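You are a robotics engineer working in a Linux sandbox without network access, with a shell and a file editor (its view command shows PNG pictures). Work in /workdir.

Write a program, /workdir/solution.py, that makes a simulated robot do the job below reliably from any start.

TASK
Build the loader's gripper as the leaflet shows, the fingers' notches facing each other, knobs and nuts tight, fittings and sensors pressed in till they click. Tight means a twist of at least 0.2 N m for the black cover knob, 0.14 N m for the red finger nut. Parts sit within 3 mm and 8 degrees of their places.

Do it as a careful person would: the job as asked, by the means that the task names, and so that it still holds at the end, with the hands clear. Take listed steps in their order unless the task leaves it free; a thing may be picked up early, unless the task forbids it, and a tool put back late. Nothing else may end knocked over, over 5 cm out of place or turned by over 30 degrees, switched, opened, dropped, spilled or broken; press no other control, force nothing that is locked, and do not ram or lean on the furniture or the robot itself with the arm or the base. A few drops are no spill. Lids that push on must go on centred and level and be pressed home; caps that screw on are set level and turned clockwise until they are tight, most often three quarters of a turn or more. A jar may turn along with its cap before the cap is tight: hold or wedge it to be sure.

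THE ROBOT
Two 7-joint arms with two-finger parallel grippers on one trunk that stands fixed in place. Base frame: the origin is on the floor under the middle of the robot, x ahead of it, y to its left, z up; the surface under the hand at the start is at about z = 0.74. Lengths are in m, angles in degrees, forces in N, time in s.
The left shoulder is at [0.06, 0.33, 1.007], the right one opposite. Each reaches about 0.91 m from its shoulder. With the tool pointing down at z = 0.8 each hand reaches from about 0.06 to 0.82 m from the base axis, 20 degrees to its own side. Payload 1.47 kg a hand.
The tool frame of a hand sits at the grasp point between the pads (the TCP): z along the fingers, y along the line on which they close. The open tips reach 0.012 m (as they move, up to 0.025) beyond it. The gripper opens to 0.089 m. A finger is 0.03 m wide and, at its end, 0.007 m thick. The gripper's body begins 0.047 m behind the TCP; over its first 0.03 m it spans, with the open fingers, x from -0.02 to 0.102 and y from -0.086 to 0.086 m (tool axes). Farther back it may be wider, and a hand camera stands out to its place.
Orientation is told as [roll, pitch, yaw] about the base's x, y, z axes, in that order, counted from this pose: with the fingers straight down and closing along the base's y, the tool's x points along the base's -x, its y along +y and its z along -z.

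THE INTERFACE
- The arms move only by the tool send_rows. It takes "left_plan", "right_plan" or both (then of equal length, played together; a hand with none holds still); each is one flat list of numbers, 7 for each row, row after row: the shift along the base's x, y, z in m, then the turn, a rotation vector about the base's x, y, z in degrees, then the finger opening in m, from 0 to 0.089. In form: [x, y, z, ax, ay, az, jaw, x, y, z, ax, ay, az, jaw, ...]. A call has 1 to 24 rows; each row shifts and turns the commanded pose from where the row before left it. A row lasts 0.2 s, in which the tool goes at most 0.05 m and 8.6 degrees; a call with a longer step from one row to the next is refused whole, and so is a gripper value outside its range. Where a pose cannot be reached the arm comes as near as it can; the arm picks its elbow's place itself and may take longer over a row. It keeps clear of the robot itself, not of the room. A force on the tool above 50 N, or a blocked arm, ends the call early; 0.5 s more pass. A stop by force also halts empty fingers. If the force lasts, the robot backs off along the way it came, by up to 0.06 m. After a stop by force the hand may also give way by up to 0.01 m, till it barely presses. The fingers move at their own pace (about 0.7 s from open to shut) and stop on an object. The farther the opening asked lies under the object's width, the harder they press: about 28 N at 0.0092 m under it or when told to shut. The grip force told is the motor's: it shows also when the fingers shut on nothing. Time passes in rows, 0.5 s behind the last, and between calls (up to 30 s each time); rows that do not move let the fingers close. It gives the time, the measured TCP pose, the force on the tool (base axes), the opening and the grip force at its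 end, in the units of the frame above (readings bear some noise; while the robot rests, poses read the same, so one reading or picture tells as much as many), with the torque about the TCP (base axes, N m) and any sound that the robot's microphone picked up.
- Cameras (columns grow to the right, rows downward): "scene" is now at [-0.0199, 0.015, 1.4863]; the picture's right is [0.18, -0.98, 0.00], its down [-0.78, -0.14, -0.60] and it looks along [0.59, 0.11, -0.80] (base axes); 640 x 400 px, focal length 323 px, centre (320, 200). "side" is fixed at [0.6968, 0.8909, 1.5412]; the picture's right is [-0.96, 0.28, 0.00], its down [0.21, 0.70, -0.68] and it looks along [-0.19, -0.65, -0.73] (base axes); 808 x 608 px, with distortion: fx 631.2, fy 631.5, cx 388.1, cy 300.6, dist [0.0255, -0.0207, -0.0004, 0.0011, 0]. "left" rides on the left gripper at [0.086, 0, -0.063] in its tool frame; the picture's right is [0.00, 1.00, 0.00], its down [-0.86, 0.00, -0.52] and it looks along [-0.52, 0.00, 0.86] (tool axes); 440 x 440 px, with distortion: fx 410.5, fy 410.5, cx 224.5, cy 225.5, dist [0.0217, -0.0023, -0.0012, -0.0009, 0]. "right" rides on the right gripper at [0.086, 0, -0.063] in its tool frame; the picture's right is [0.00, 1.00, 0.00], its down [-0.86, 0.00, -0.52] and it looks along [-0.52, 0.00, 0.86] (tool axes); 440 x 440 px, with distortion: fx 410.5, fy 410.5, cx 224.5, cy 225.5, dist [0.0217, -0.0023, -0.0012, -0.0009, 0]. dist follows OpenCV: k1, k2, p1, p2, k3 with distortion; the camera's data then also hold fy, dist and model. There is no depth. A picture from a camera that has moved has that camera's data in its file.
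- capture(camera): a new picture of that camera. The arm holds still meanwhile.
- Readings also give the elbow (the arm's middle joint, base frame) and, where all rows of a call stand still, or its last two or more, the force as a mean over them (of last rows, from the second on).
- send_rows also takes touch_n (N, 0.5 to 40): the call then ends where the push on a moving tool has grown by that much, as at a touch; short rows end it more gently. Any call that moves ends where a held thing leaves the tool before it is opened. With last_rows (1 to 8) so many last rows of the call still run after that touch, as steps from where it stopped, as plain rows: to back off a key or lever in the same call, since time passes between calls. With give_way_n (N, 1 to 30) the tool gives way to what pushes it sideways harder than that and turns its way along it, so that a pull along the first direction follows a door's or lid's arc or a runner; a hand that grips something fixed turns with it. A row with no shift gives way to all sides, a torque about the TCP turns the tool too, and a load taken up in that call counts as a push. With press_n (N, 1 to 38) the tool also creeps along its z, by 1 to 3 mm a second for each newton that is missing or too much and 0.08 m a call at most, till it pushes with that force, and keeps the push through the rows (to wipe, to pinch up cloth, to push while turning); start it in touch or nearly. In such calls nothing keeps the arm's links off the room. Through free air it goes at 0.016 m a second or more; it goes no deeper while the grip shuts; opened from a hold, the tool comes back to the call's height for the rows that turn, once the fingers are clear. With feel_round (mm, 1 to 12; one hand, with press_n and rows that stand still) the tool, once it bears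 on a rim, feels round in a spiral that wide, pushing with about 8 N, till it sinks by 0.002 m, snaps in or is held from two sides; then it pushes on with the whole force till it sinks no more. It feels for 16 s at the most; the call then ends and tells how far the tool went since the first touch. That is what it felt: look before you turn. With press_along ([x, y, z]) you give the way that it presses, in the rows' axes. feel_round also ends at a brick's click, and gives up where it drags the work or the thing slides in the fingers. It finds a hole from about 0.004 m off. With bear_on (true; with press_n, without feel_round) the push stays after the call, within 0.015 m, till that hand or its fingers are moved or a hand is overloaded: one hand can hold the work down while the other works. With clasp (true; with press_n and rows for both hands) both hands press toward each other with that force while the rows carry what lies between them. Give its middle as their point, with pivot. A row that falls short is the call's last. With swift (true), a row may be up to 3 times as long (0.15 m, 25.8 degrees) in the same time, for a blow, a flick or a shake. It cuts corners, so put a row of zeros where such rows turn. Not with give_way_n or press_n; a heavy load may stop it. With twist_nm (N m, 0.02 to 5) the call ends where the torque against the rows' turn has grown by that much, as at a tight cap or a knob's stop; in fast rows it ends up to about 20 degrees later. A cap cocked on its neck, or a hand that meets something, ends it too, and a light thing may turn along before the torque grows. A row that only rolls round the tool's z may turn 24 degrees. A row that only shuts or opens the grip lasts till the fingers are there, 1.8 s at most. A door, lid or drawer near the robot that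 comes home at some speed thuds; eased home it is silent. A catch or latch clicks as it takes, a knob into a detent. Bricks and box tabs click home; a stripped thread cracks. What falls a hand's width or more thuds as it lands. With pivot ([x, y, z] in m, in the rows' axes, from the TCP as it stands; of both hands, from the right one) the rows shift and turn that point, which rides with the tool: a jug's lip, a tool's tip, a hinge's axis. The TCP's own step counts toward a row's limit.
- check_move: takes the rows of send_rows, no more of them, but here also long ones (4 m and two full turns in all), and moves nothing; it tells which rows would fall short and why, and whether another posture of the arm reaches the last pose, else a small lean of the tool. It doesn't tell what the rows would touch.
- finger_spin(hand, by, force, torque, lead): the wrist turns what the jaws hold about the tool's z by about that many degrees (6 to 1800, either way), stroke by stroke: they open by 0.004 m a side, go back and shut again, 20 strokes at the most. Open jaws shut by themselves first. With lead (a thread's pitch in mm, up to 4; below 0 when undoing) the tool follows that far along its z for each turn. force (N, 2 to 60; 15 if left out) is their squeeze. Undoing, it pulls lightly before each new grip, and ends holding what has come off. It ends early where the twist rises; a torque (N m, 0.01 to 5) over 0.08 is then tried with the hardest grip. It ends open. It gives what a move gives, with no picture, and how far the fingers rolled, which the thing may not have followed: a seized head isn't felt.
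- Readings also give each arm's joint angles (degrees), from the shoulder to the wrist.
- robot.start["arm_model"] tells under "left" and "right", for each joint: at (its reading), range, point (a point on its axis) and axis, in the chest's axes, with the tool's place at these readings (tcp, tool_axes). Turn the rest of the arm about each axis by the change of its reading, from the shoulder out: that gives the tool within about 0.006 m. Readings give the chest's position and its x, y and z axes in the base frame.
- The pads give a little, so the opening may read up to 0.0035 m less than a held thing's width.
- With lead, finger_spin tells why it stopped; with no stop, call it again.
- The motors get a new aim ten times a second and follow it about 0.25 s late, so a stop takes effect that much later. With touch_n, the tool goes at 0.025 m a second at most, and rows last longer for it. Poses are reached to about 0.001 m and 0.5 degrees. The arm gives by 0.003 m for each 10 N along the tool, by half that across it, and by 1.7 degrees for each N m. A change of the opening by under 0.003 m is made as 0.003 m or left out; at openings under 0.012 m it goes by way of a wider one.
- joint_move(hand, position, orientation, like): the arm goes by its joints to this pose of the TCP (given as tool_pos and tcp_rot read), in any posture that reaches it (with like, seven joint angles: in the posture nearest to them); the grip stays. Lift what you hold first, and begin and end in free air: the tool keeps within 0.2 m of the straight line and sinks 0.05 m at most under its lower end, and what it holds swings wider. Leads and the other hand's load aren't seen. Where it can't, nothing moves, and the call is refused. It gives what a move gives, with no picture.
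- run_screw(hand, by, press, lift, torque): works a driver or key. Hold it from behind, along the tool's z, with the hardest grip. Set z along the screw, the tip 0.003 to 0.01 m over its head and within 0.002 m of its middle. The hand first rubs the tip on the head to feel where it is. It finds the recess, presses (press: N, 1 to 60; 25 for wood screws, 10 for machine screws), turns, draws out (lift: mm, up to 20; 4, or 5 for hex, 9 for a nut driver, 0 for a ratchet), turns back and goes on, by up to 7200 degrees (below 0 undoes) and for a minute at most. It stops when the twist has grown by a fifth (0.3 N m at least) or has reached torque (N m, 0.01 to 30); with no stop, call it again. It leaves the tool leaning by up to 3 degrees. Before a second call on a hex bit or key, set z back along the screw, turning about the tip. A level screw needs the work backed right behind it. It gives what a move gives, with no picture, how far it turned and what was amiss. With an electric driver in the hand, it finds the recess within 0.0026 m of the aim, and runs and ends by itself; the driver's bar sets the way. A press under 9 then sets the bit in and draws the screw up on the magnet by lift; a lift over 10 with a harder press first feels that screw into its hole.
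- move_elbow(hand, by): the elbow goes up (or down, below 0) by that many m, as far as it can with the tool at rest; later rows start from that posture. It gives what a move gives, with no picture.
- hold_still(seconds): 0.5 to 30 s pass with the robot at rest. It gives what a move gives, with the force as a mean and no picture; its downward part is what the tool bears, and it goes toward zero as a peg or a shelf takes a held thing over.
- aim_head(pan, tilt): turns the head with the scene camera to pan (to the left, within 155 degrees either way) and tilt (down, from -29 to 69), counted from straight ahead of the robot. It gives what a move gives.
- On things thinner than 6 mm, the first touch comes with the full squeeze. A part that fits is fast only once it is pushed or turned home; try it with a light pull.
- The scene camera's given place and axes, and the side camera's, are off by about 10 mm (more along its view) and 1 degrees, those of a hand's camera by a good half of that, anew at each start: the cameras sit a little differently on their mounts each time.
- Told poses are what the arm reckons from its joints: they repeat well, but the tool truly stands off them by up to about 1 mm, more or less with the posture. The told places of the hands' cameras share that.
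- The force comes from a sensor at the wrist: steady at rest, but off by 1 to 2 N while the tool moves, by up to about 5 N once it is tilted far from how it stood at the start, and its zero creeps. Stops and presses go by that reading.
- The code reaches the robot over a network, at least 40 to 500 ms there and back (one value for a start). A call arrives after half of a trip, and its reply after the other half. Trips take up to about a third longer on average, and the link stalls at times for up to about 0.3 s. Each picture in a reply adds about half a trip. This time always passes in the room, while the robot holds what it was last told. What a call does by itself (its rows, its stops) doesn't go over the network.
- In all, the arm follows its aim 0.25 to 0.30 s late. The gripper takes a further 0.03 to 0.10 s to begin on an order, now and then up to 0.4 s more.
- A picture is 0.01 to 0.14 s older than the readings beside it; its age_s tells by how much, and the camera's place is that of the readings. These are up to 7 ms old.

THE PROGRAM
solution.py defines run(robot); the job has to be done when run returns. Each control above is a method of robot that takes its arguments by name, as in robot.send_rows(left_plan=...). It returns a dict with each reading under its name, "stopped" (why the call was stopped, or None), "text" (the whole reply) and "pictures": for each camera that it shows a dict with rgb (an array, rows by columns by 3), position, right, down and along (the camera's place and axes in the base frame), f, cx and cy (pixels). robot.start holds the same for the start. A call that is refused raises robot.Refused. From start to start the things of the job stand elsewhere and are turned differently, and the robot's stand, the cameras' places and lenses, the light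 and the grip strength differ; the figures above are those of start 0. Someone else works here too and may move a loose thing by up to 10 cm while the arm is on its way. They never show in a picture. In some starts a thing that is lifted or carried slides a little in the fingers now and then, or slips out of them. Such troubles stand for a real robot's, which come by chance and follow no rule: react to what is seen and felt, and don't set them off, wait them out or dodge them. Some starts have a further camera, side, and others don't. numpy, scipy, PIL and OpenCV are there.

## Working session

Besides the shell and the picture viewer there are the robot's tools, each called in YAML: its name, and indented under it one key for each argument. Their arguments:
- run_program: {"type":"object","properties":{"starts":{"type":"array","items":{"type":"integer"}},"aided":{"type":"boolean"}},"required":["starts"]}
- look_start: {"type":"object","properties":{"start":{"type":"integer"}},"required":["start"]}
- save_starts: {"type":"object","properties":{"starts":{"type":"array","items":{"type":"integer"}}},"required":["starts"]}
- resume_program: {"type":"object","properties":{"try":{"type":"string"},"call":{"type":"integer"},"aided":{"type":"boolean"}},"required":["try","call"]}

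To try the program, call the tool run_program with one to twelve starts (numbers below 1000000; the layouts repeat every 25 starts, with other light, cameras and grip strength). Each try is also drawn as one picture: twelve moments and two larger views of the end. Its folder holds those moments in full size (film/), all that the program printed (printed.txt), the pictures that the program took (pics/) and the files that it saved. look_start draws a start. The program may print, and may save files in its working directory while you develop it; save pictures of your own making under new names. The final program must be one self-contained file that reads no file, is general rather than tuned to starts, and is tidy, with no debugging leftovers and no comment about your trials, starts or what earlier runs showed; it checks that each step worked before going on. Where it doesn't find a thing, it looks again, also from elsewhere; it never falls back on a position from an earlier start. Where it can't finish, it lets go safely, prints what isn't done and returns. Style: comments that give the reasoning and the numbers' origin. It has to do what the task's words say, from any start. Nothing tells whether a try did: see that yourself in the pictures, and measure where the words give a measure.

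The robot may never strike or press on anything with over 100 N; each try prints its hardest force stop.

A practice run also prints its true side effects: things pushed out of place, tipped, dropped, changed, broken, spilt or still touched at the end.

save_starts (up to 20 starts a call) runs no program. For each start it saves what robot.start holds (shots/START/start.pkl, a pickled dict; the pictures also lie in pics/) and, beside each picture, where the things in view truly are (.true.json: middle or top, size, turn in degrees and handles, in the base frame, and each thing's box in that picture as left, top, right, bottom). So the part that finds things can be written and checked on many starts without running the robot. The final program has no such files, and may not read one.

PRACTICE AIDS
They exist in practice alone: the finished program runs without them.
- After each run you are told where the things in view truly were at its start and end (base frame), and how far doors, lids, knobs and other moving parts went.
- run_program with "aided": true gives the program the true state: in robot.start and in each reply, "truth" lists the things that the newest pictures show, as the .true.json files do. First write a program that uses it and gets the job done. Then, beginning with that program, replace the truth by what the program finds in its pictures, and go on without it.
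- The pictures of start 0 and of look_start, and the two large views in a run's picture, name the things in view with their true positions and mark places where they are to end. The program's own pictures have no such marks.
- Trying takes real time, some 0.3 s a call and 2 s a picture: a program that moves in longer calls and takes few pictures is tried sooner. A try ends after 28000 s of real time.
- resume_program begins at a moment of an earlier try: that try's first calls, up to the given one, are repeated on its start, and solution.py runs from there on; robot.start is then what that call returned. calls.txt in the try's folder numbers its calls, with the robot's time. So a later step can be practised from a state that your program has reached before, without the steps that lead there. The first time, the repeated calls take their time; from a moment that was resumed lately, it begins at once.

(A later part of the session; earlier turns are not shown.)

```bash
cd /workdir && wc -l src/*.py && cat src/60_arm.py
```

```text
    34 src/05_dev.py
    96 src/10_base.py
   171 src/20_shape.py
   163 src/25_parts.py
   146 src/30_view.py
   206 src/40_see.py
   290 src/50_scene.py
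   168 src/55_hunt.py
   244 src/60_arm.py
   314 src/70_plan.py
   700 src/80_job.py
  2532 total


# --------------------------------------------------------------------------
# The arms
# --------------------------------------------------------------------------

class Kinematics:
    """The arm model of robot.start, to tell beforehand which poses an arm reaches."""

    def __init__(self, start, hand):
        model = start["arm_model"][hand]
        chest = pose(start["chest position"], np.array(start["chest axes"]).T)
        self.at = np.radians(model["at"])
        self.limits = np.radians(model["range"]).T
        self.points = apply(chest, model["point"])
        self.axes = unit(np.array(model["axis"]) @ chest[:3, :3].T)
        self.tool = chest @ pose(model["tcp"], np.array(model["tool_axes"]).T)
        self.shoulder = self.points[0]
        self.sense = np.sign(self.axes[0, 2])  # the left arm counts its rolling joints the other way

    def forward(self, joints):
        """Tool poses, joint axes and points on them, for rows of joint angles (radians)."""
        T = np.tile(np.eye(4), (len(joints), 1, 1))
        axes, points = [], []
        for axis, point, angle in zip(self.axes, self.points, (joints - self.at).T):
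            axes.append(T[:, :3, :3] @ axis)
            points.append(T[:, :3, :3] @ point + T[:, :3, 3])
            link = np.tile(np.eye(4), (len(joints), 1, 1))
            link[:, :3, :3] = Rotation.from_rotvec(np.outer(angle, axis)).as_matrix()
            link[:, :3, 3] = point - link[:, :3, :3] @ point
            T = T @ link
        return T @ self.tool, np.stack(axes, 1), np.stack(points, 1)

    def probes(self, joints):
        """Where the TCP and the camera are, for rows of joint angles (degrees)."""
        return apply_each(self.forward(np.radians(joints))[0], np.array([(0, 0, 0), CAMERA[:3, 3]]))

    def bulge(self, joints):
        """How far the hand leaves the straight way as the joints go evenly from each posture to the next."""
        ends = self.probes(joints)
        return np.linalg.norm(self.probes((joints[1:] + joints[:-1]) / 2) - (ends[1:] + ends[:-1]) / 2, axis=2).max()

    def elbow_up(self, targets):
        """Rough postures (radians) for tool poses, with the arm in an upright plane."""
        reach = targets[:, :3, 3] - self.shoulder
        bearing = np.arctan2(reach[:, 1], reach[:, 0])
        heading = np.arctan2(-targets[:, 0, 1], targets[:, 1, 1])  # where the hand camera's side faces
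        joints = np.tile([0.0, 0.4, 0.0, 1.8, 0.0, 0.6, 0.0], (len(targets), 1))
        joints[:, 0] = self.sense * bearing
        joints[:, 6] = -self.sense * wrap(heading + np.pi - bearing, 2 * np.pi)
        return joints

    def solve(self, targets, spare=7, near=None):
        """Postures (degrees) for tool poses, elbow up or `near` the given ones, and how far each falls short.

        Each joint keeps `spare` degrees more from its ends, so that corrections remain possible.
        """
        targets = np.array(targets)
        low, high = self.limits + np.radians(3 + spare) * np.array([[1], [-1]])
        low[3] = np.radians(28 + spare)  # at 23 the elbow is straight
        high[0] = np.radians(83 - spare)  # past 85 the upper arm meets the trunk
        joints = np.clip(self.elbow_up(targets) if near is None else np.radians(near), low, high)
        for step in range(45):
            tools, axes, points = self.forward(joints)
            twist = Rotation.from_matrix(targets[:, :3, :3] @ tools[:, :3, :3].transpose(0, 2, 1)).as_rotvec()
            miss = np.c_[targets[:, :3, 3] - tools[:, :3, 3], 0.25 * twist]
            J = np.concatenate([np.cross(axes, tools[:, None, :3, 3] - points), 0.25 * axes], 2)
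            pull = -0.2 * (step < 32 and near is None) * joints * (0, 0, 1, 0, 0.5, 0, 0)
            free = np.ones_like(joints, bool)
            for _ in range(2):  # the second pass leaves out joints that run into their ends
                A = J * free[..., None]
                wish = pull * free
                lack = miss - (A * wish[..., None]).sum(1)
                gram = A.transpose(0, 2, 1) @ A + 2e-4 * np.eye(6)
                change = wish + (A @ np.linalg.solve(gram, lack[..., None]))[..., 0]
                free &= ~((joints <= low) & (change < 0) | (joints >= high) & (change > 0))
            change *= np.minimum(1, 0.35 / (np.abs(change).max(1, keepdims=True) + 1e-9))
            joints = np.clip(joints + change, low, high)
        return np.degrees(joints), np.linalg.norm(miss, axis=1)

    def strain(self, targets, headroom=0.0, spare=7):
        """A cost for each tool pose: 0 in mid-range, growing toward the joints' ends, and
        infinite if the pose, or that `headroom` higher, is out of reach."""
        if not len(targets):
            return np.zeros(0)
        joints, short = self.solve(targets, spare)
        reached = short < MM
        if headroom and reached.any():
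            reached[reached] = self.solve(raised(targets, headroom)[reached], spare)[1] < MM
        inward, _, upper_roll, elbow, fore_roll, wrist, roll = joints.T
        excess = [(np.abs(roll) - 130) / 35, (50 - elbow) / 15, (np.abs(fore_roll) - 80) / 50, (inward - 55) / 15,
                  (np.abs(upper_roll) - 30) / 30, (np.abs(wrist) - 100) / 30]
        return np.where(reached, np.maximum(excess, 0).sum(0) + np.abs(roll) / 600, np.inf)


ROW_SHIFT, ROW_TURN, ROW_ROLL, CALL_ROWS = 0.048, 8.4, 23.5, 24  # just under the limits of send_rows
WIDE_OPEN = 0.089


class Arm:
    def __init__(self, robot, hand):
        self.robot, self.hand = robot, hand
        self.side = 1 if hand == "left" else -1
        self.kinematics = Kinematics(robot.start, hand)
        self.mount = np.eye(4)
        self.offset = np.zeros(3)  # of the tool's readings against the camera's told places, about 0.5 mm
        self.pairs = []  # for each picture, the tool's pose as read and the camera's as told
        self.clicked = False
        self.read(robot.start)
        self.aim = self.tool  # the commanded pose, from which the next row counts
        self.jaw = min(self.width, WIDE_OPEN)
        self.load = None  # the Load that the hand holds

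    def read(self, reply):
        roll, pitch, yaw = reply[f"{self.hand}_tcp_rot"]
        self.tool = pose(reply[f"{self.hand}_tool_pos"] + self.offset, tool_axes(yaw, pitch, roll))
        self.joints = np.array(reply[f"{self.hand}_joint angles"])
        self.force = np.array(reply[f"{self.hand}_contact_force"])
        self.moment = np.array(reply[f"{self.hand}_moment"])
        self.width = reply[f"{self.hand}_gripper_width"]
        self.reply = reply
        self.clicked |= any(line.startswith("heard") and ("snap" in line or "click" in line)
                            for line in reply["text"].splitlines())

    @property
    def gripping(self):
        """Whether something keeps the fingers wider than they are told."""
        return self.width > self.jaw + 2.5 * MM

    def arrive(self, reply, aim):
        """Takes in the reply to a move toward `aim`; True if a stop ended it early."""
        self.read(reply)
        self.aim = aim  #DEV
        log_reply(self, *self.note)  #DEV
        self.aim = self.tool if reply["stopped"] else aim
        if self.load and not self.gripping:
            raise Trouble(f"the {self.load.kind.name} slipped out of the fingers")
        return bool(reply["stopped"])

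    def play(self, poses, jaw=None, **options):
        """Sends one row for each pose; True if a stop ended them early."""
        self.jaw = self.jaw if jaw is None else float(np.clip(jaw, 0, WIDE_OPEN))
        for first in range(0, len(poses), CALL_ROWS):
            plan, last = [], self.aim
            for T in poses[first:first + CALL_ROWS]:
                plan += [*(T[:3, 3] - last[:3, 3]), *turn_vector(T[:3, :3] @ last[:3, :3].T), self.jaw]
                last = T
            self.note = (len(plan) // 7, options)  #DEV
            if self.arrive(self.robot.send_rows(**{f"{self.hand}_plan": [float(v) for v in plan]}, **options), last):
                return True
        return False

    def line(self, start, end, shift=ROW_SHIFT, angle=ROW_TURN):
        """Poses in even steps along the straight way from start to end."""
        distance, rotation = apart(start, end)
        n = int(max(1, np.ceil(distance / shift), np.ceil(rotation / angle)))
        vector = turn_vector(end[:3, :3] @ start[:3, :3].T)
        return [pose(start[:3, 3] + (end[:3, 3] - start[:3, 3]) * k / n, turn(vector * k / n) @ start[:3, :3])
                for k in range(1, n + 1)]

    def move(self, target, shift=ROW_SHIFT, **options):
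        return self.play(self.line(self.aim, target, shift), **options)

    def rise(self, height, **options):
        return self.move(shifted(self.aim, height * UP), 0.015, **options)

    def set_jaw(self, opening):
        self.play([self.aim], opening)

    def corrected(self, target):
        """Friction leaves the tool up to 1 mm off its aim; this is the aim that makes up for it."""
        return shifted(target, (self.aim - self.tool)[:3, 3] * (1, 1, 0))

    def expect(self, target):
        if self.reply["stopped"]:
            raise Trouble(f"the {self.hand} arm was stopped: {self.reply['stopped']}")
        if apart(self.tool, target)[0] > 6 * MM:
            raise Trouble(f"the {self.hand} arm fell short")

    def follow(self, path, jaw=None, shift=ROW_SHIFT):
        """Follows a path through free air in as few rows as their limits allow."""
        fine, last = [], self.aim
        for T in path:
            fine += self.line(last, T, shift / 4, ROW_TURN / 4)
            last = T
        rows = [self.aim]
        for T, following in zip(fine, fine[1:]):
            distance, angle = apart(rows[-1], following)
            if distance > shift or angle > ROW_TURN:
                rows.append(T)
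        self.play(rows[1:] + [last], jaw)
        self.expect(last)

    def move_by_joints(self, target, like):
        """False if the robot refuses the move."""
        angles = Rotation.from_matrix(target[:3, :3] @ DOWN_TOOL).as_euler("xyz", degrees=True)
        try:
            reply = self.robot.joint_move(hand=self.hand, position=(target[:3, 3] - self.offset).tolist(),
                                          orientation=angles.tolist(), like=like.tolist())
        except self.robot.Refused:  #FINAL
        except self.robot.Refused as e:  #DEV
            log("joint_move refused", self.hand, target[:3, 3], angles, like, e)  #DEV
            return False
        self.note = ("joints", like.round())  #DEV
        self.arrive(reply, target)
        self.expect(target)
        return True

    def follow_postures(self, path, postures):
        """Follows a path by the joints, in legs that stay within 5 mm of it. In rows the arm picks
        its own posture, and may flip its wrist or its elbow on the way."""
        wanted, start = self.kinematics.probes(postures), 0
        while start < len(path) - 1:
            for end in range(len(path) - 1, start, -1):
                straight = self.kinematics.probes(np.linspace(postures[start], postures[end], 4 * (end - start) + 1))
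                misses = np.linalg.norm(wanted[start:end + 1, None] - straight, axis=3).max(2).min(1)
                if misses.max() < 5 * MM:
                    break
            if not self.move_by_joints(path[end], postures[end]):
                self.follow(path[start + 1:end + 1], shift=0.03)
            start = end

    def steady(self, told):
        """Takes the tool's pose from the camera's told one, which scatters less than the readings.

        Where the camera sits on the hand differs between starts; least squares over all pictures tell it.
        """
        self.pairs.append((shifted(self.tool, -self.offset), told))
        tools, cameras = np.transpose(self.pairs, (1, 0, 2, 3))
        rows = [np.c_[axes, np.eye(3)] for axes in [*tools[:, :3, :3], np.zeros((3, 3))]]  # the last keeps the offset small
        gaps = np.r_[(cameras - tools)[:, :3, 3].ravel(), 0, 0, 0]
        place, self.offset = np.split(np.linalg.lstsq(np.concatenate(rows), gaps, rcond=None)[0], 2)
        axes = Rotation.from_matrix(tools[:, :3, :3].transpose(0, 2, 1) @ cameras[:, :3, :3]).mean().as_matrix()
        self.tool = told @ inverse(pose(place, axes))
        if len(self.pairs) % 20 == 9: log("    camera", self.hand, (place - CAMERA[:3, 3]) * 1000, turn_vector(axes @ CAMERA[:3, :3].T), self.offset * 1000)  #DEV

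    def look(self):
        self.read(self.robot.capture(camera=self.hand))
        picture = self.reply["pictures"][self.hand]
        self.steady(told_pose(picture))
        view = View(picture, self.mount, self.tool, self.width)  #DEV
        log_view(self, view)  #DEV
        return view  #DEV
        return View(picture, self.mount, self.tool, self.width)  #FINAL
```

```bash
cd /workdir && cat src/05_dev.py src/10_base.py && cat tools/build.py
```

```text
import numpy as np, pickle, time, os  #DEV
_LOG = []  #DEV
def log(*a):  #DEV
    if not _LOG: _LOG.append(open('log.txt', 'a') if not os.path.exists('/workdir/src') or os.getcwd() != '/workdir' else __import__('sys').stdout)  #DEV
    with np.printoptions(precision=4, suppress=True, linewidth=250): _LOG[0].write(' '.join(f'{v:.4g}' if isinstance(v, float) else str(v) for v in a) + '\n'); _LOG[0].flush()  #DEV
def log_reply(arm, n, options):  #DEV
    r = arm.reply; known = ('left_', 'right_', 'chest', 'head', 't:', 'left joints', 'right joints')  #DEV
    extra = [l[:110] for l in r['text'].split('\n') if not l.startswith(known)]  #DEV
    log(f"    #{getattr(arm.robot, '_n', 0)} t={r['t']} {arm.hand[0]} {n} {options if len(options) else ''}", (arm.tool[:3, 3] * 1000).round(1), r[arm.hand + '_tcp_rot'], 'e', ((arm.tool - arm.aim)[:3, 3] * 1000).round(1), 'F', arm.force, 'Mz', arm.moment[2], 'w', arm.width, arm.joints.round().astype(int), *extra)  #DEV
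def log_view(arm, view):  #DEV
    view.number = getattr(arm.robot, '_n', 0); log(f"    #{view.number} pic {arm.hand}")  #DEV
    with open('views.pkl', 'ab') as f: pickle.dump(dict(n=view.number, hand=arm.hand, tool=arm.tool, width=arm.width, mount=arm.mount, told=view.told), f)  #DEV
def log_fit(view, kind, T):  #DEV
    with open('fits.pkl', 'ab') as f: pickle.dump((view.number, kind.name, T), f)  #DEV
def log_hunt(scene, views, lost, reach):  #DEV
    with open('hunts.pkl', 'ab') as f: pickle.dump(dict(kind=lost.kind.name, last=lost.pose, reach=reach, views=[(v.number, v.pose) for v in views], things=[(t.kind.name, t.pose, t.fixed) for t in scene.things]), f)  #DEV
DEV = dict(state=None, stop=None, skip=())  #DEV
def dev_save(job, step):  #DEV
    call = DEV.get('offset', 0) + getattr(job.robot, '_n', 1) - 1; log(f"STEP {job.steps.index(step)} {step.name} at #{getattr(job.robot, '_n', 0)} call {call} real {time.time() - _T0:.0f}")  #DEV
    sc = job.scene; st = dict(call=call, arms=[dict(pairs=a.pairs, offset=a.offset, mount=a.mount, aim=a.aim, jaw=a.jaw, tool=a.tool, joints=a.joints, kin=vars(a.kinematics)) for a in job.arms], relief=np.round(sc.relief * 1000).astype(np.int16),  #DEV
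        things=[(t.kind.name, t.pose, t.merit, t.fixed, [s.thing for s in job.steps].index(t) if t in [s.thing for s in job.steps] else -1) for t in sc.things])  #DEV
    open(f"state{job.steps.index(step)}.z", 'wb').write(__import__('zlib').compress(pickle.dumps(st)))  #DEV
    return DEV['stop'] == job.steps.index(step)  #DEV
def dev_restore(job):  #DEV
    if not DEV['state']: return False  #DEV
    st = pickle.loads(__import__('zlib').decompress(DEV['state'])); kinds = {k.name: k for k in globals().values() if isinstance(k, Kind)}  #DEV
    DEV['offset'] = st.get('call', 303)  #DEV
    for a, d in zip(job.arms, st['arms']): a.mount, a.aim, a.jaw = d['mount'], d['aim'], d['jaw']; vars(a.kinematics).update(d['kin']); a.offset = d.get('offset', a.offset); a.pairs = d.get('pairs', [])  #DEV
    sc = job.scene = Scene(st['things'][0][1]); sc.relief = st['relief'] / 1000  #DEV
    for name, T, merit, fixed, i in st['things'][1:]:  #DEV
        t = Thing(kinds[name], T, merit); t.fixed = fixed; sc.things.append(t)  #DEV
        if i >= 0: job.steps[i].thing = t; job.steps[i].alike = inverse(job.steps[i].place(sc)) @ T if not job.steps[i].parent and t.kind is not RACK else np.eye(4)  #DEV
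    return True  #DEV
_T0 = time.time()  #DEV
import functools
import itertools

import cv2
import numpy as np
from scipy import ndimage, optimize
from scipy.spatial.transform import Rotation

MM = 0.001
UP = np.array([0.0, 0.0, 1.0])
DOWN_TOOL = np.diag([-1.0, 1.0, -1.0])  # tool axes at roll = pitch = yaw = 0
HANDS = ("left", "right")


class Trouble(Exception):
    """A step did not work out; the caller looks again and retries."""


# --------------------------------------------------------------------------
# Poses: 4 x 4 matrices, metres; angles in degrees
# --------------------------------------------------------------------------

def turn(vector):
    return Rotation.from_rotvec(vector, degrees=True).as_matrix()


def turn_vector(matrix):
    return Rotation.from_matrix(matrix).as_rotvec(degrees=True)


def pose(position=(0, 0, 0), axes=None):
    T = np.eye(4)
    T[:3, 3] = position
    if axes is not None:
        T[:3, :3] = axes
    return T


def flat_pose(x, y, z, yaw=0.0):
    return pose((x, y, z), turn((0, 0, yaw)))


def inverse(T):
    return np.linalg.inv(T)  # with the transpose, rounding errors would grow at each update of a pose


def apply(T, points):
    return np.asarray(points, float) @ T[:3, :3].T + T[:3, 3]


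def apply_each(poses, points):
    """The points under each of many poses."""
    return points @ poses[:, :3, :3].transpose(0, 2, 1) + poses[:, None, :3, 3]


def shifted(T, shift):
    return pose(T[:3, 3] + shift, T[:3, :3])


def raised(poses, height):
    higher = np.array(poses, float)
    higher[..., 2, 3] += height
    return higher


def nudged(T, six):
    """T shifted (mm) and turned (degrees) along its own axes."""
    return T @ pose(np.asarray(six[:3]) * MM, turn(six[3:]))


def yaw_of(T):
    return np.degrees(np.arctan2(T[1, 0], T[0, 0]))


def wrap(angle, period=360.0):
    return (angle + period / 2) % period - period / 2


def unit(v):
    return v / np.linalg.norm(v, axis=-1, keepdims=True)


def apart(A, B):
    """Distance and angle between two poses."""
    return (np.linalg.norm(A[:3, 3] - B[:3, 3]),
            np.linalg.norm(turn_vector(A[:3, :3] @ B[:3, :3].T)))


def tool_axes(yaw, pitch=0.0, roll=0.0):
    """Pitch above 0 raises the camera's side of the hand."""
    return Rotation.from_euler("xyz", (roll, pitch, yaw), degrees=True).as_matrix() @ DOWN_TOOL


def tilt_of(tools):
    """How far tool poses lean from pointing straight down."""
    return np.degrees(np.arccos(np.clip(-tools[..., 2, 2], -1, 1)))
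import glob,sys
# usage: build.py [--final] [--state file] [--stop n] [extra.py]
a=sys.argv[1:]; final='--final' in a
txt=''.join(open(f).read() for f in sorted(glob.glob('/workdir/src/*.py'))+[x for x in a if x.endswith('.py')])
if final: txt=''.join(l.replace('  #FINAL','') for l in txt.splitlines(True) if not l.rstrip().endswith('#DEV'))
else: txt=''.join(l for l in txt.splitlines(True) if not l.rstrip().endswith('#FINAL'))
if '--state' in a: txt+=f"DEV['state']={open(a[a.index('--state')+1],'rb').read()!r}\n"
if '--stop' in a: txt+=f"DEV['stop']={int(a[a.index('--stop')+1])}\n"
open('/workdir/solution.py','w').write(txt); compile(txt,'solution.py','exec'); print(len(txt.splitlines()),'lines')
```

```bash
cd /workdir && sed -n 1,360p src/80_job.py
```

```text
# --------------------------------------------------------------------------
# The job
# --------------------------------------------------------------------------

LOOKING_DOWN = 31  # the pitch at which a hand's camera looks straight down
THREAD_LEAD = {KNOB: 1.25 * MM, NUT: 1.0 * MM}  # M8 and M6
# Openings relative to a part's width: a grip of about 12 N, the full 28 N, and room to turn round it.
LIGHT, FIRM, CLEAR = 4 * MM, 12 * MM, 9 * MM


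def eye_pose(target, distance, yaw, pitch=LOOKING_DOWN):
    """The tool pose whose camera looks at the target from that distance."""
    axes = tool_axes(yaw, pitch)
    return pose(np.array(target) - axes @ apply(CAMERA, (0, 0, distance)), axes)


class Load:
    """A part in the hand: its pose in the tool frame, the opening that holds it, and where it can be put back."""

    def __init__(self, kind, local, width, refuge):
        self.kind, self.local, self.width, self.refuge = kind, local, width, refuge
        self.bias = None


class Job:
    def __init__(self, robot):
        self.robot = robot
        self.arms = [Arm(robot, hand) for hand in HANDS]
        self.scene = None
        self.steps = leaflet_steps()
        self.surveys = 0

    @property
    def clicked(self):
        """Whether a click was heard since the last part came to its place."""
        return any(arm.clicked for arm in self.arms)

    # ---- getting about

    def travel(self, arm, target, jaw=None):
        """Goes to the target by way of the postures between, as high as the map asks for."""
        joints, short = arm.kinematics.solve([target], spare=3)
        if short[0] > MM:
            raise Trouble("a pose is out of reach")
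        distance, _ = apart(arm.aim, target)
        count = int(max(2, distance / 0.012, np.abs(joints[0] - arm.joints).max() / 4)) + 1
        postures = np.linspace(arm.joints, joints[0], count)
        path, shares = arm.kinematics.forward(np.radians(postures))[0], np.linspace(0, 1, count)
        for end, wanted, weights in ((0, arm.aim, 1 - shares), (-1, target, shares)):  # the model is a little off
            shift, twist = wanted[:3, 3] - path[end, :3, 3], turn_vector(wanted[:3, :3] @ path[end, :3, :3].T)
            path[:, :3, 3] += np.outer(weights, shift)
            path[:, :3, :3] = turn(np.outer(weights, twist)) @ path[:, :3, :3]
        if self.scene:
            path, postures = self.clear_path(arm, path, postures, jaw)
        if path[0, 2, 3] > arm.aim[2, 3] + 2 * MM:
            arm.move(path[0], 0.02)
        if jaw is not None and abs(jaw - arm.jaw) > 0.1 * MM:
            arm.set_jaw(jaw)
        arm.follow_postures(path, postures)
        if path[-1, 2, 3] > target[2, 3] + 0.1 * MM:
            arm.follow([target], shift=0.015)

    def clear_path(self, arm, path, postures, jaw):
        """Lifts a path over what is in its way. Tall things stand at the back, where the arm
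        cannot reach over them, so there the path draws back toward the robot instead."""
        heights = self.scene.heights()
        widths = sorted(round(w, 3) for w in (arm.jaw, arm.jaw if jaw is None else jaw))
        points = np.concatenate(hand_points(*([round(arm.width, 3)] * 2 if arm.load else widths)))[::2]
        if arm.load:
            points = np.r_[points, apply(arm.load.local, arm.load.kind.skin[::11])]
        best = (np.inf, None, None)
        for back, aside in [(0, 0), *itertools.product((0.05, 0.11, 0.2), (0, 0.5, -0.5))]:
            detour = path.copy()
            detour[:, :2, 3] += np.outer(np.clip(path[:, 0, 3] - 0.5, 0, back), (-1, aside))
            out, home = arm.line(path[0], detour[0], 0.012), arm.line(detour[-1], path[-1], 0.012)
            detour = np.array([path[0], *out, *detour[1:], *home])
            detour[:, 2, 3] = heights.safe_levels(detour, points)
            near = np.pad(postures, ((len(out), len(home)), (0, 0)), "edge")
            joints, short = arm.kinematics.solve(detour, 0, near)
            # The model is good to 6 mm, so a path that falls short by that much is a last choice.
            cost = detour[:, 2, 3].max() - path[[0, -1], 2, 3].max() + back + 40 * short.max()
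            if cost < best[0] and short.max() < 8 * MM and arm.kinematics.bulge(joints) < 6 * MM:
                best = (cost, detour, joints)
            if best[0] < 0.07:
                break
        if best[1] is None:
            raise Trouble("there is no clear way")
        return best[1:]

    @staticmethod
    def parking(arm):
        return eye_pose((0.42, 0.5 * arm.side, TABLE), 0.42, 180)

    def park(self, arm):
        if apart(arm.aim, self.parking(arm))[0] > 0.02:
            self.travel(arm, self.parking(arm), WIDE_OPEN)

    def make_way(self, arm):
        for other in self.arms:
            if other is not arm:
                self.park(other)

    # ---- looking

    def unfold(self, arm):
        """From the start posture, with the elbow out, to the one with the elbow up."""
        target = self.parking(arm)
        joints = arm.kinematics.solve([target])[0][0]
        if not arm.move_by_joints(target, joints):
            arm.follow([pose(target[:3, 3], arm.aim[:3, :3])])
            if not arm.move_by_joints(target, joints):
                self.travel(arm, target)

    def sweep(self, arm, shift=(0, 0), yaw=180):
        """Six views of this arm's half of the mat; from 0.42 m up each covers 0.45 m square."""
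        self.make_way(arm)
        views = []
        for x, y in ((0.42, 0.5), (0.75, 0.5), (0.75, 0.28), (0.75, 0.06), (0.42, 0.06), (0.42, 0.28)):
            target = eye_pose((x + shift[0], (y + shift[1]) * arm.side, TABLE), 0.42, yaw)
            if apart(arm.aim, target)[0] > 0.01:
                self.travel(arm, target, WIDE_OPEN)
            views.append(arm.look())
        return views

    def sight_body(self, arm, body):
        """Views of the body from several sides, which also calibrate this hand's camera."""
        self.make_way(arm)
        middle = apply(body, BODY.middle)
        sightings = []
        for distance, way in ((0.34, 0), (0.25, 1), (0.25, -1)):
            ways = np.array(list(itertools.product((65, 45, 25), (5, 15, 25, 35, 45))))
            options = [eye_pose(middle, distance, 180 + way * turned, pitch) for turned, pitch in ways]
            costs = arm.kinematics.strain(options) + (ways @ (-1, 1) / 25 if way else np.abs(ways[:, 1] - 30) / 10)
            if not np.isfinite(costs.min()):
                continue
            self.travel(arm, options[costs.argmin()])
            view = arm.look()
            support, T = body_sighting(view, body)
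            if support > 0.55:
                T = fit(view, BODY.shape, T, pose(middle), (10, 10, 10, 3, 3, 3), 2 * MM)
                sightings.append((arm.hand, view.told, inverse(view.pose) @ T))
            log("sighting", arm.hand, support)  #DEV
        if len(sightings) < 2:
            raise Trouble(f"the {arm.hand} camera does not make out the body")
        return sightings

    def survey(self):
        for arm in self.arms:
            self.unfold(arm)
        for shift in ((0, 0), (-0.06, -0.08)):
            views = {arm: self.sweep(arm, shift) for arm in self.arms}
            support, seen = max((find_body(view) for own in views.values() for view in own), key=lambda entry: entry[0])
            if support > 0.35:
                break
        else:
            raise Trouble("the gripper's body was not found")
        body = flat_pose(*seen[:2, 3], TABLE, yaw_of(seen))
        sightings = [entry for arm in self.arms[::-1] for entry in self.sight_body(arm, body)]
        body, mounts = calibrate(sightings, body)
        self.scene = Scene(body)
        for arm in self.arms:
            arm.mount = mounts[arm.hand]
            for view in views[arm]:
                view.remount(arm.mount)
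        self.take_stock([view for own in views.values() for view in own])

    def take_stock(self, views):
        self.scene.things = [thing for thing in self.scene.things if thing.fixed]
        for view in views:
            self.scene.notice(view, LOOSE_KINDS + WOODEN_KINDS, newer=False)
        for view in views:
            self.scene.carve(view)
        log("stock", *[f"\n  {t.kind.name} {t.merit:.2f} {(t.middle * 1000).round()} {yaw_of(t.pose):.0f}" for t in sorted(self.scene.things, key=lambda t: t.kind.name)])  #DEV

    def view_of(self, arms, target, least, pitches, near=None, unlike=()):
        """Looks at a target from at least that far, at the first pitch that suits, in a pose
        like `near` and from another side than the views `unlike`. Gives the arm and the view."""
        heights = self.scene.heights()
        options, costs = [], []
        for extra, rank, yaw in itertools.product((0, 0.05, 0.1, 0.18), range(len(pitches)), range(0, 360, 15)):
            options.append(eye_pose(target, least + extra, yaw, pitches[rank]))
            costs.append(extra * 20 + rank + (0 if near is None else apart(options[-1], near)[1] / 120))
        options, points = np.array(options), np.concatenate(hand_points(WIDE_OPEN, WIDE_OPEN))[::2]
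        costs = np.where(heights.gaps(heights.wide, options, points) > 0.012, costs, np.inf)
        sight_lines = -(options @ CAMERA)[:, :3, 2]
        rays = target + sight_lines[:, None] * np.arange(0.02, 0.12, 0.005)[:, None]
        costs += 0.5 * Stack(self.scene.solids()).contains(rays).sum(1)
        for view in unlike:
            costs += 10 * np.exp(-np.linalg.norm(sight_lines + view.pose[:3, 2], axis=1) / 0.4)
        costs = np.array([costs + arm.kinematics.strain(options) for arm in arms])
        if not np.isfinite(costs.min()):
            raise Trouble("there is no room to look from")
        which, option = np.unravel_index(costs.argmin(), costs.shape)
        arm = arms[which]
        self.make_way(arm)
        self.travel(arm, options[option], WIDE_OPEN)
        return arm, arm.look()

    def look_over(self, thing, plan, least, pitches):
        """Looks down on where a thing was seen and updates the scene; gives what is found of its kind."""
        arms, near = ([plan.arm], thing.pose @ plan.grasp.taking) if plan else (self.arms, None)
        _, view = self.view_of(arms, (*thing.middle[:2], self.scene.level), least, pitches, near)
        found = self.scene.notice(view)
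        self.scene.carve(view)
        return [other for other in found if other.kind is thing.kind]

    def choose(self, step):
        """The known part that suits the step best: plainly seen, on the step's side, and free to take."""
        side = np.sign(step.place(self.scene)[1, 3] - self.scene.body.pose[1, 3])
        choices = []
        for thing in sorted(self.scene.loose(step.kind), key=lambda thing: -side * thing.middle[1] - 3 * min(thing.merit, 0.4)):
            plan = plan_for(self.scene, self.arms, thing, step)
            if plan.final:
                return thing, plan
            choices.append((thing, plan))
        return min(choices, key=lambda choice: 1 + choice[1].shoves if choice[1] else 3)

    def restock(self, kind):
        """Surveys the mat anew for a part that is missing, from other places each time."""
        self.surveys += 1
        shift = ((0.05, -0.08), (-0.05, 0.06), (0, 0))[self.surveys % 3]
        views = [view for arm in self.arms for view in self.sweep(arm, shift)]
        self.take_stock(views)
        if not self.scene.loose(kind):
            spots = [spot for view in views for spot in self.scene.strays(view, kind)
                     if 0.25 < spot[0] < self.scene.body.pose[0, 3] + 0.3 and abs(spot[1]) < 0.65]
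            log("strays", np.array(spots))  #DEV
            if spots:  # it may be there, but not in its usual rest
                self.scene.lost = Thing(kind, pose(spots[self.surveys % len(spots)]))
            raise Trouble(f"no {kind.name} is to be seen lying on the mat")

    def locate(self, step):
        """A part for the step, freshly seen from near by, and the plan for it."""
        for _ in range(4):
            if not self.scene.loose(step.kind):
                self.restock(step.kind)
            thing, plan = self.choose(step)
            # From 0.4 m the view takes in the 10 cm by which someone may have moved the part.
            found = (self.look_over(thing, plan, 0.2 + step.kind.radius, (LOOKING_DOWN, 42))
                     or self.look_over(thing, plan, 0.4, (20, 42, LOOKING_DOWN)))
            if found:
                thing = min(found, key=lambda other: np.linalg.norm(other.middle - thing.middle))
                plan = plan_for(self.scene, self.arms, thing, step)
                if not plan:
                    self.scene.lost = thing
                    raise Trouble(f"no way was found to take the {step.kind.name}")
                return thing, plan
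            if thing in self.scene.things:
                self.scene.things.remove(thing)
        raise Trouble(f"no {step.kind.name} was found where it had been seen")

    def hunt(self):
        """Looks for the lost part from three sides: from near by if its whereabouts are in the
        scene, else from far enough to take in where it may have bounced. True if it shows."""
        scene, lost = self.scene, self.scene.lost
        target, distance, reach = lost.middle, 0.18 + 0.8 * lost.kind.radius, 0.025
        if lost not in scene.things:
            target[2], distance, reach = scene.heights().exact[cells_of(target)], 0.33, 0.14
        arm, view = self.view_of(self.arms, target, distance, (LOOKING_DOWN, 42, 20))
        views = [view]
        for _ in range(2):
            views.append(self.view_of([arm], target, distance, (0, 60, 10, 20), unlike=views)[1])
        for view in views:
            view.pose = inverse(scene.reckoning_error(view, target)) @ view.pose
        scene.things = [thing for thing in scene.things if thing is not lost]
        log_hunt(scene, views, lost, reach)  #DEV
        found = Hunt(scene, lost.kind, views).find(lost, reach)
        log("  HUNT", lost.kind.name, reach, "merit", found.merit, found.middle * 1000, "from", lost.middle * 1000, "tipped", found.kind.tipped_by(found.pose[2, :3]), [v.number for v in views], np.array([support_of(v, found.shape, found.pose, scene.solids())[0] for v in views]))  #DEV
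        if found.merit < 0.52:  # by chance, up to half of a wrong pose's edges lie on some edge
            return False
        scene.lost = found
        scene.things.append(found)
        return True

    @staticmethod
    def see_load(arm, view):
        """Measures how the part lies in the fingers; True if it has slid since the last look.

        Flat pads leave it three ways to slide: along their two sides, and by turning between
        them. One camera misjudges distance by a millimetre or two, but by the same in each
        look; so the first look, at which the part still lies where it was, notes that bias.
        """
        load, shape = arm.load, arm.load.kind.shape
        pads, known = arm.tool @ pose((0, 0, tip_reach(load.width) - 6 * MM)), arm.tool @ load.local
        sliding, slid = (4, 0.5, 4, 0.2, 4, 0.2), False
        if load.bias is None:
            T = fit(view, shape, known, pads, (1, 1.5, 0.3, 0.2, 0.2, 0.4), 2.5 * MM)
            support = support_of(view, shape, T)[0]
            load.bias = inverse(fit(view, shape, T, pads, sliding, 2 * MM)) @ T
        else:
            T = fit(view, shape, known, pads, (0.2, 0.3, 0.2, 0.1, 0.1, 0.1), 1 * MM)
            support = support_of(view, shape, T)[0]
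            starts = [(0, 0, z, 0, pitch, 0) for z in (0, 4) for pitch in (0, -8, 8)]
            starts += [(*(shift @ pads[:3, :3] / MM * (1, 0, 1)), 0, 0, 0) for shift in slides(view, shape, known, 0.01)]
            better, free = best_fit(view, shape, known, pads, sliding, 2 * MM, starts)
            change = inverse(pads) @ free @ load.bias @ inverse(known) @ pads  #DEV
            log("    free", load.kind.name, support, better, change[:3, 3] * 1000, turn_vector(change[:3, :3]), "SLID" * bool(better > support + 0.15))  #DEV
            # A slide of 1 mm takes about half of the edges off their places; chance gains far less.
            if better > support + 0.15:
                T, support, slid = free @ load.bias, better, True
        change = inverse(pads) @ T @ inverse(known) @ pads  #DEV
        log("    load", load.kind.name, support, change[:3, 3] * 1000, turn_vector(change[:3, :3]))  #DEV
        log_fit(view, load.kind, T)  #DEV
        if support < 0.4:
            raise Trouble(f"it does not show how the {load.kind.name} lies in the fingers")
        load.local = inverse(arm.tool) @ T
        return slid

    def see_place(self, arm, view, step):
        """Gives the error of the arm's own reckoning, as the body shows it; updates the step's rack."""
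        scene = self.scene
        held = [(arm.load.kind.shape, arm.tool @ arm.load.local)] if arm.load else []
        error = scene.reckoning_error(view, step.place(scene)[:3, 3], held)
        if step.parent:
            # A rack slides along its slot at a touch, and takes along what sits on its post.
            rack = step.parent.thing
            riders = [other.thing for other in self.steps if other.parent is step.parent and other.thing]
            stack = Stack([(thing.kind.shape, inverse(rack.pose) @ thing.pose) for thing in [rack] + riders])
            others, T = scene.solids([rack] + riders, error) + held, error @ rack.pose
            starts = [(x, 0, 0, 0, 0, 0) for x in (0, -2.5, 2.5)]
            support, T = best_fit(view, stack, T, T, (1.5, 0.7, 0, 0, 0, 0.5), 2 * MM, starts, others)
            move = inverse(error) @ T @ inverse(rack.pose)
            for thing in [rack] + riders:
                thing.pose = move @ thing.pose
            T = fit(view, RACK.shape, T, T, (0.4, 0.4, 0, 0, 0, 0.2), 0.7 * MM, scene.solids([rack], error) + held)
            log("    rack", support, (inverse(error @ rack.pose) @ T)[:3, 3] * 1000, "at", (inverse(step.parent.place(scene)) @ inverse(error) @ T)[:3, 3] * 1000)  #DEV
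            log_fit(view, RACK, T)  #DEV
            rack.pose = inverse(error) @ T
        return error

    # ---- handling

    def pick(self, thing, plan):
        arm, grasp, kind, width = plan.arm, plan.grasp, thing.kind, plan.grasp.width
        self.make_way(arm)
        tool = thing.pose @ grasp.taking
        tips = apply(tool, hand_points(width, width)[0])[:, 2].min()
        gap = max(0.03, apply(thing.pose, kind.skin)[:, 2].max() + 0.012 - tips)
        self.scene.misses.append(tool)  # until it has worked, so that a retry takes another grasp
        self.travel(arm, raised(tool, gap), grasp.opening)
        view = arm.look()  #DEV
        support, T = self.scene.refit(view, thing)  #DEV
        support, T = self.scene.refit(arm.look(), thing)  #FINAL
        log("    pregrasp", kind.name, support, (T - thing.pose)[:3, 3] * 1000, yaw_of(T) - yaw_of(thing.pose))  #DEV
        log_fit(view, kind, T)  #DEV
        if support < (0.3 if thing.tumbled else 0.45) or apart(T, thing.pose)[0] > 5 * MM:
            raise Trouble(f"the {kind.name} is no longer where it was seen")
        thing.pose, tool = T, T @ grasp.taking
        arm.move(arm.corrected(raised(tool, gap - 0.018)), 0.01)
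        self.reach_down(arm, tool)
        arm.set_jaw(width - FIRM)
        if not -5 * MM < arm.width - width < 2 * MM + 4 * MM * (not plan.final):
            raise Trouble(f"the fingers missed the {kind.name}")
        self.scene.misses.pop()
        self.scene.forget(thing)
        if kind is COVER and not thing.tumbled and thing.middle[2] > self.scene.level + 0.01:
            self.scene.things.append(Thing(TRESTLE, flat_pose(*thing.middle[:2], self.scene.level, yaw_of(T))))
        local = inverse(arm.tool) @ tool @ inverse(grasp.local)
```

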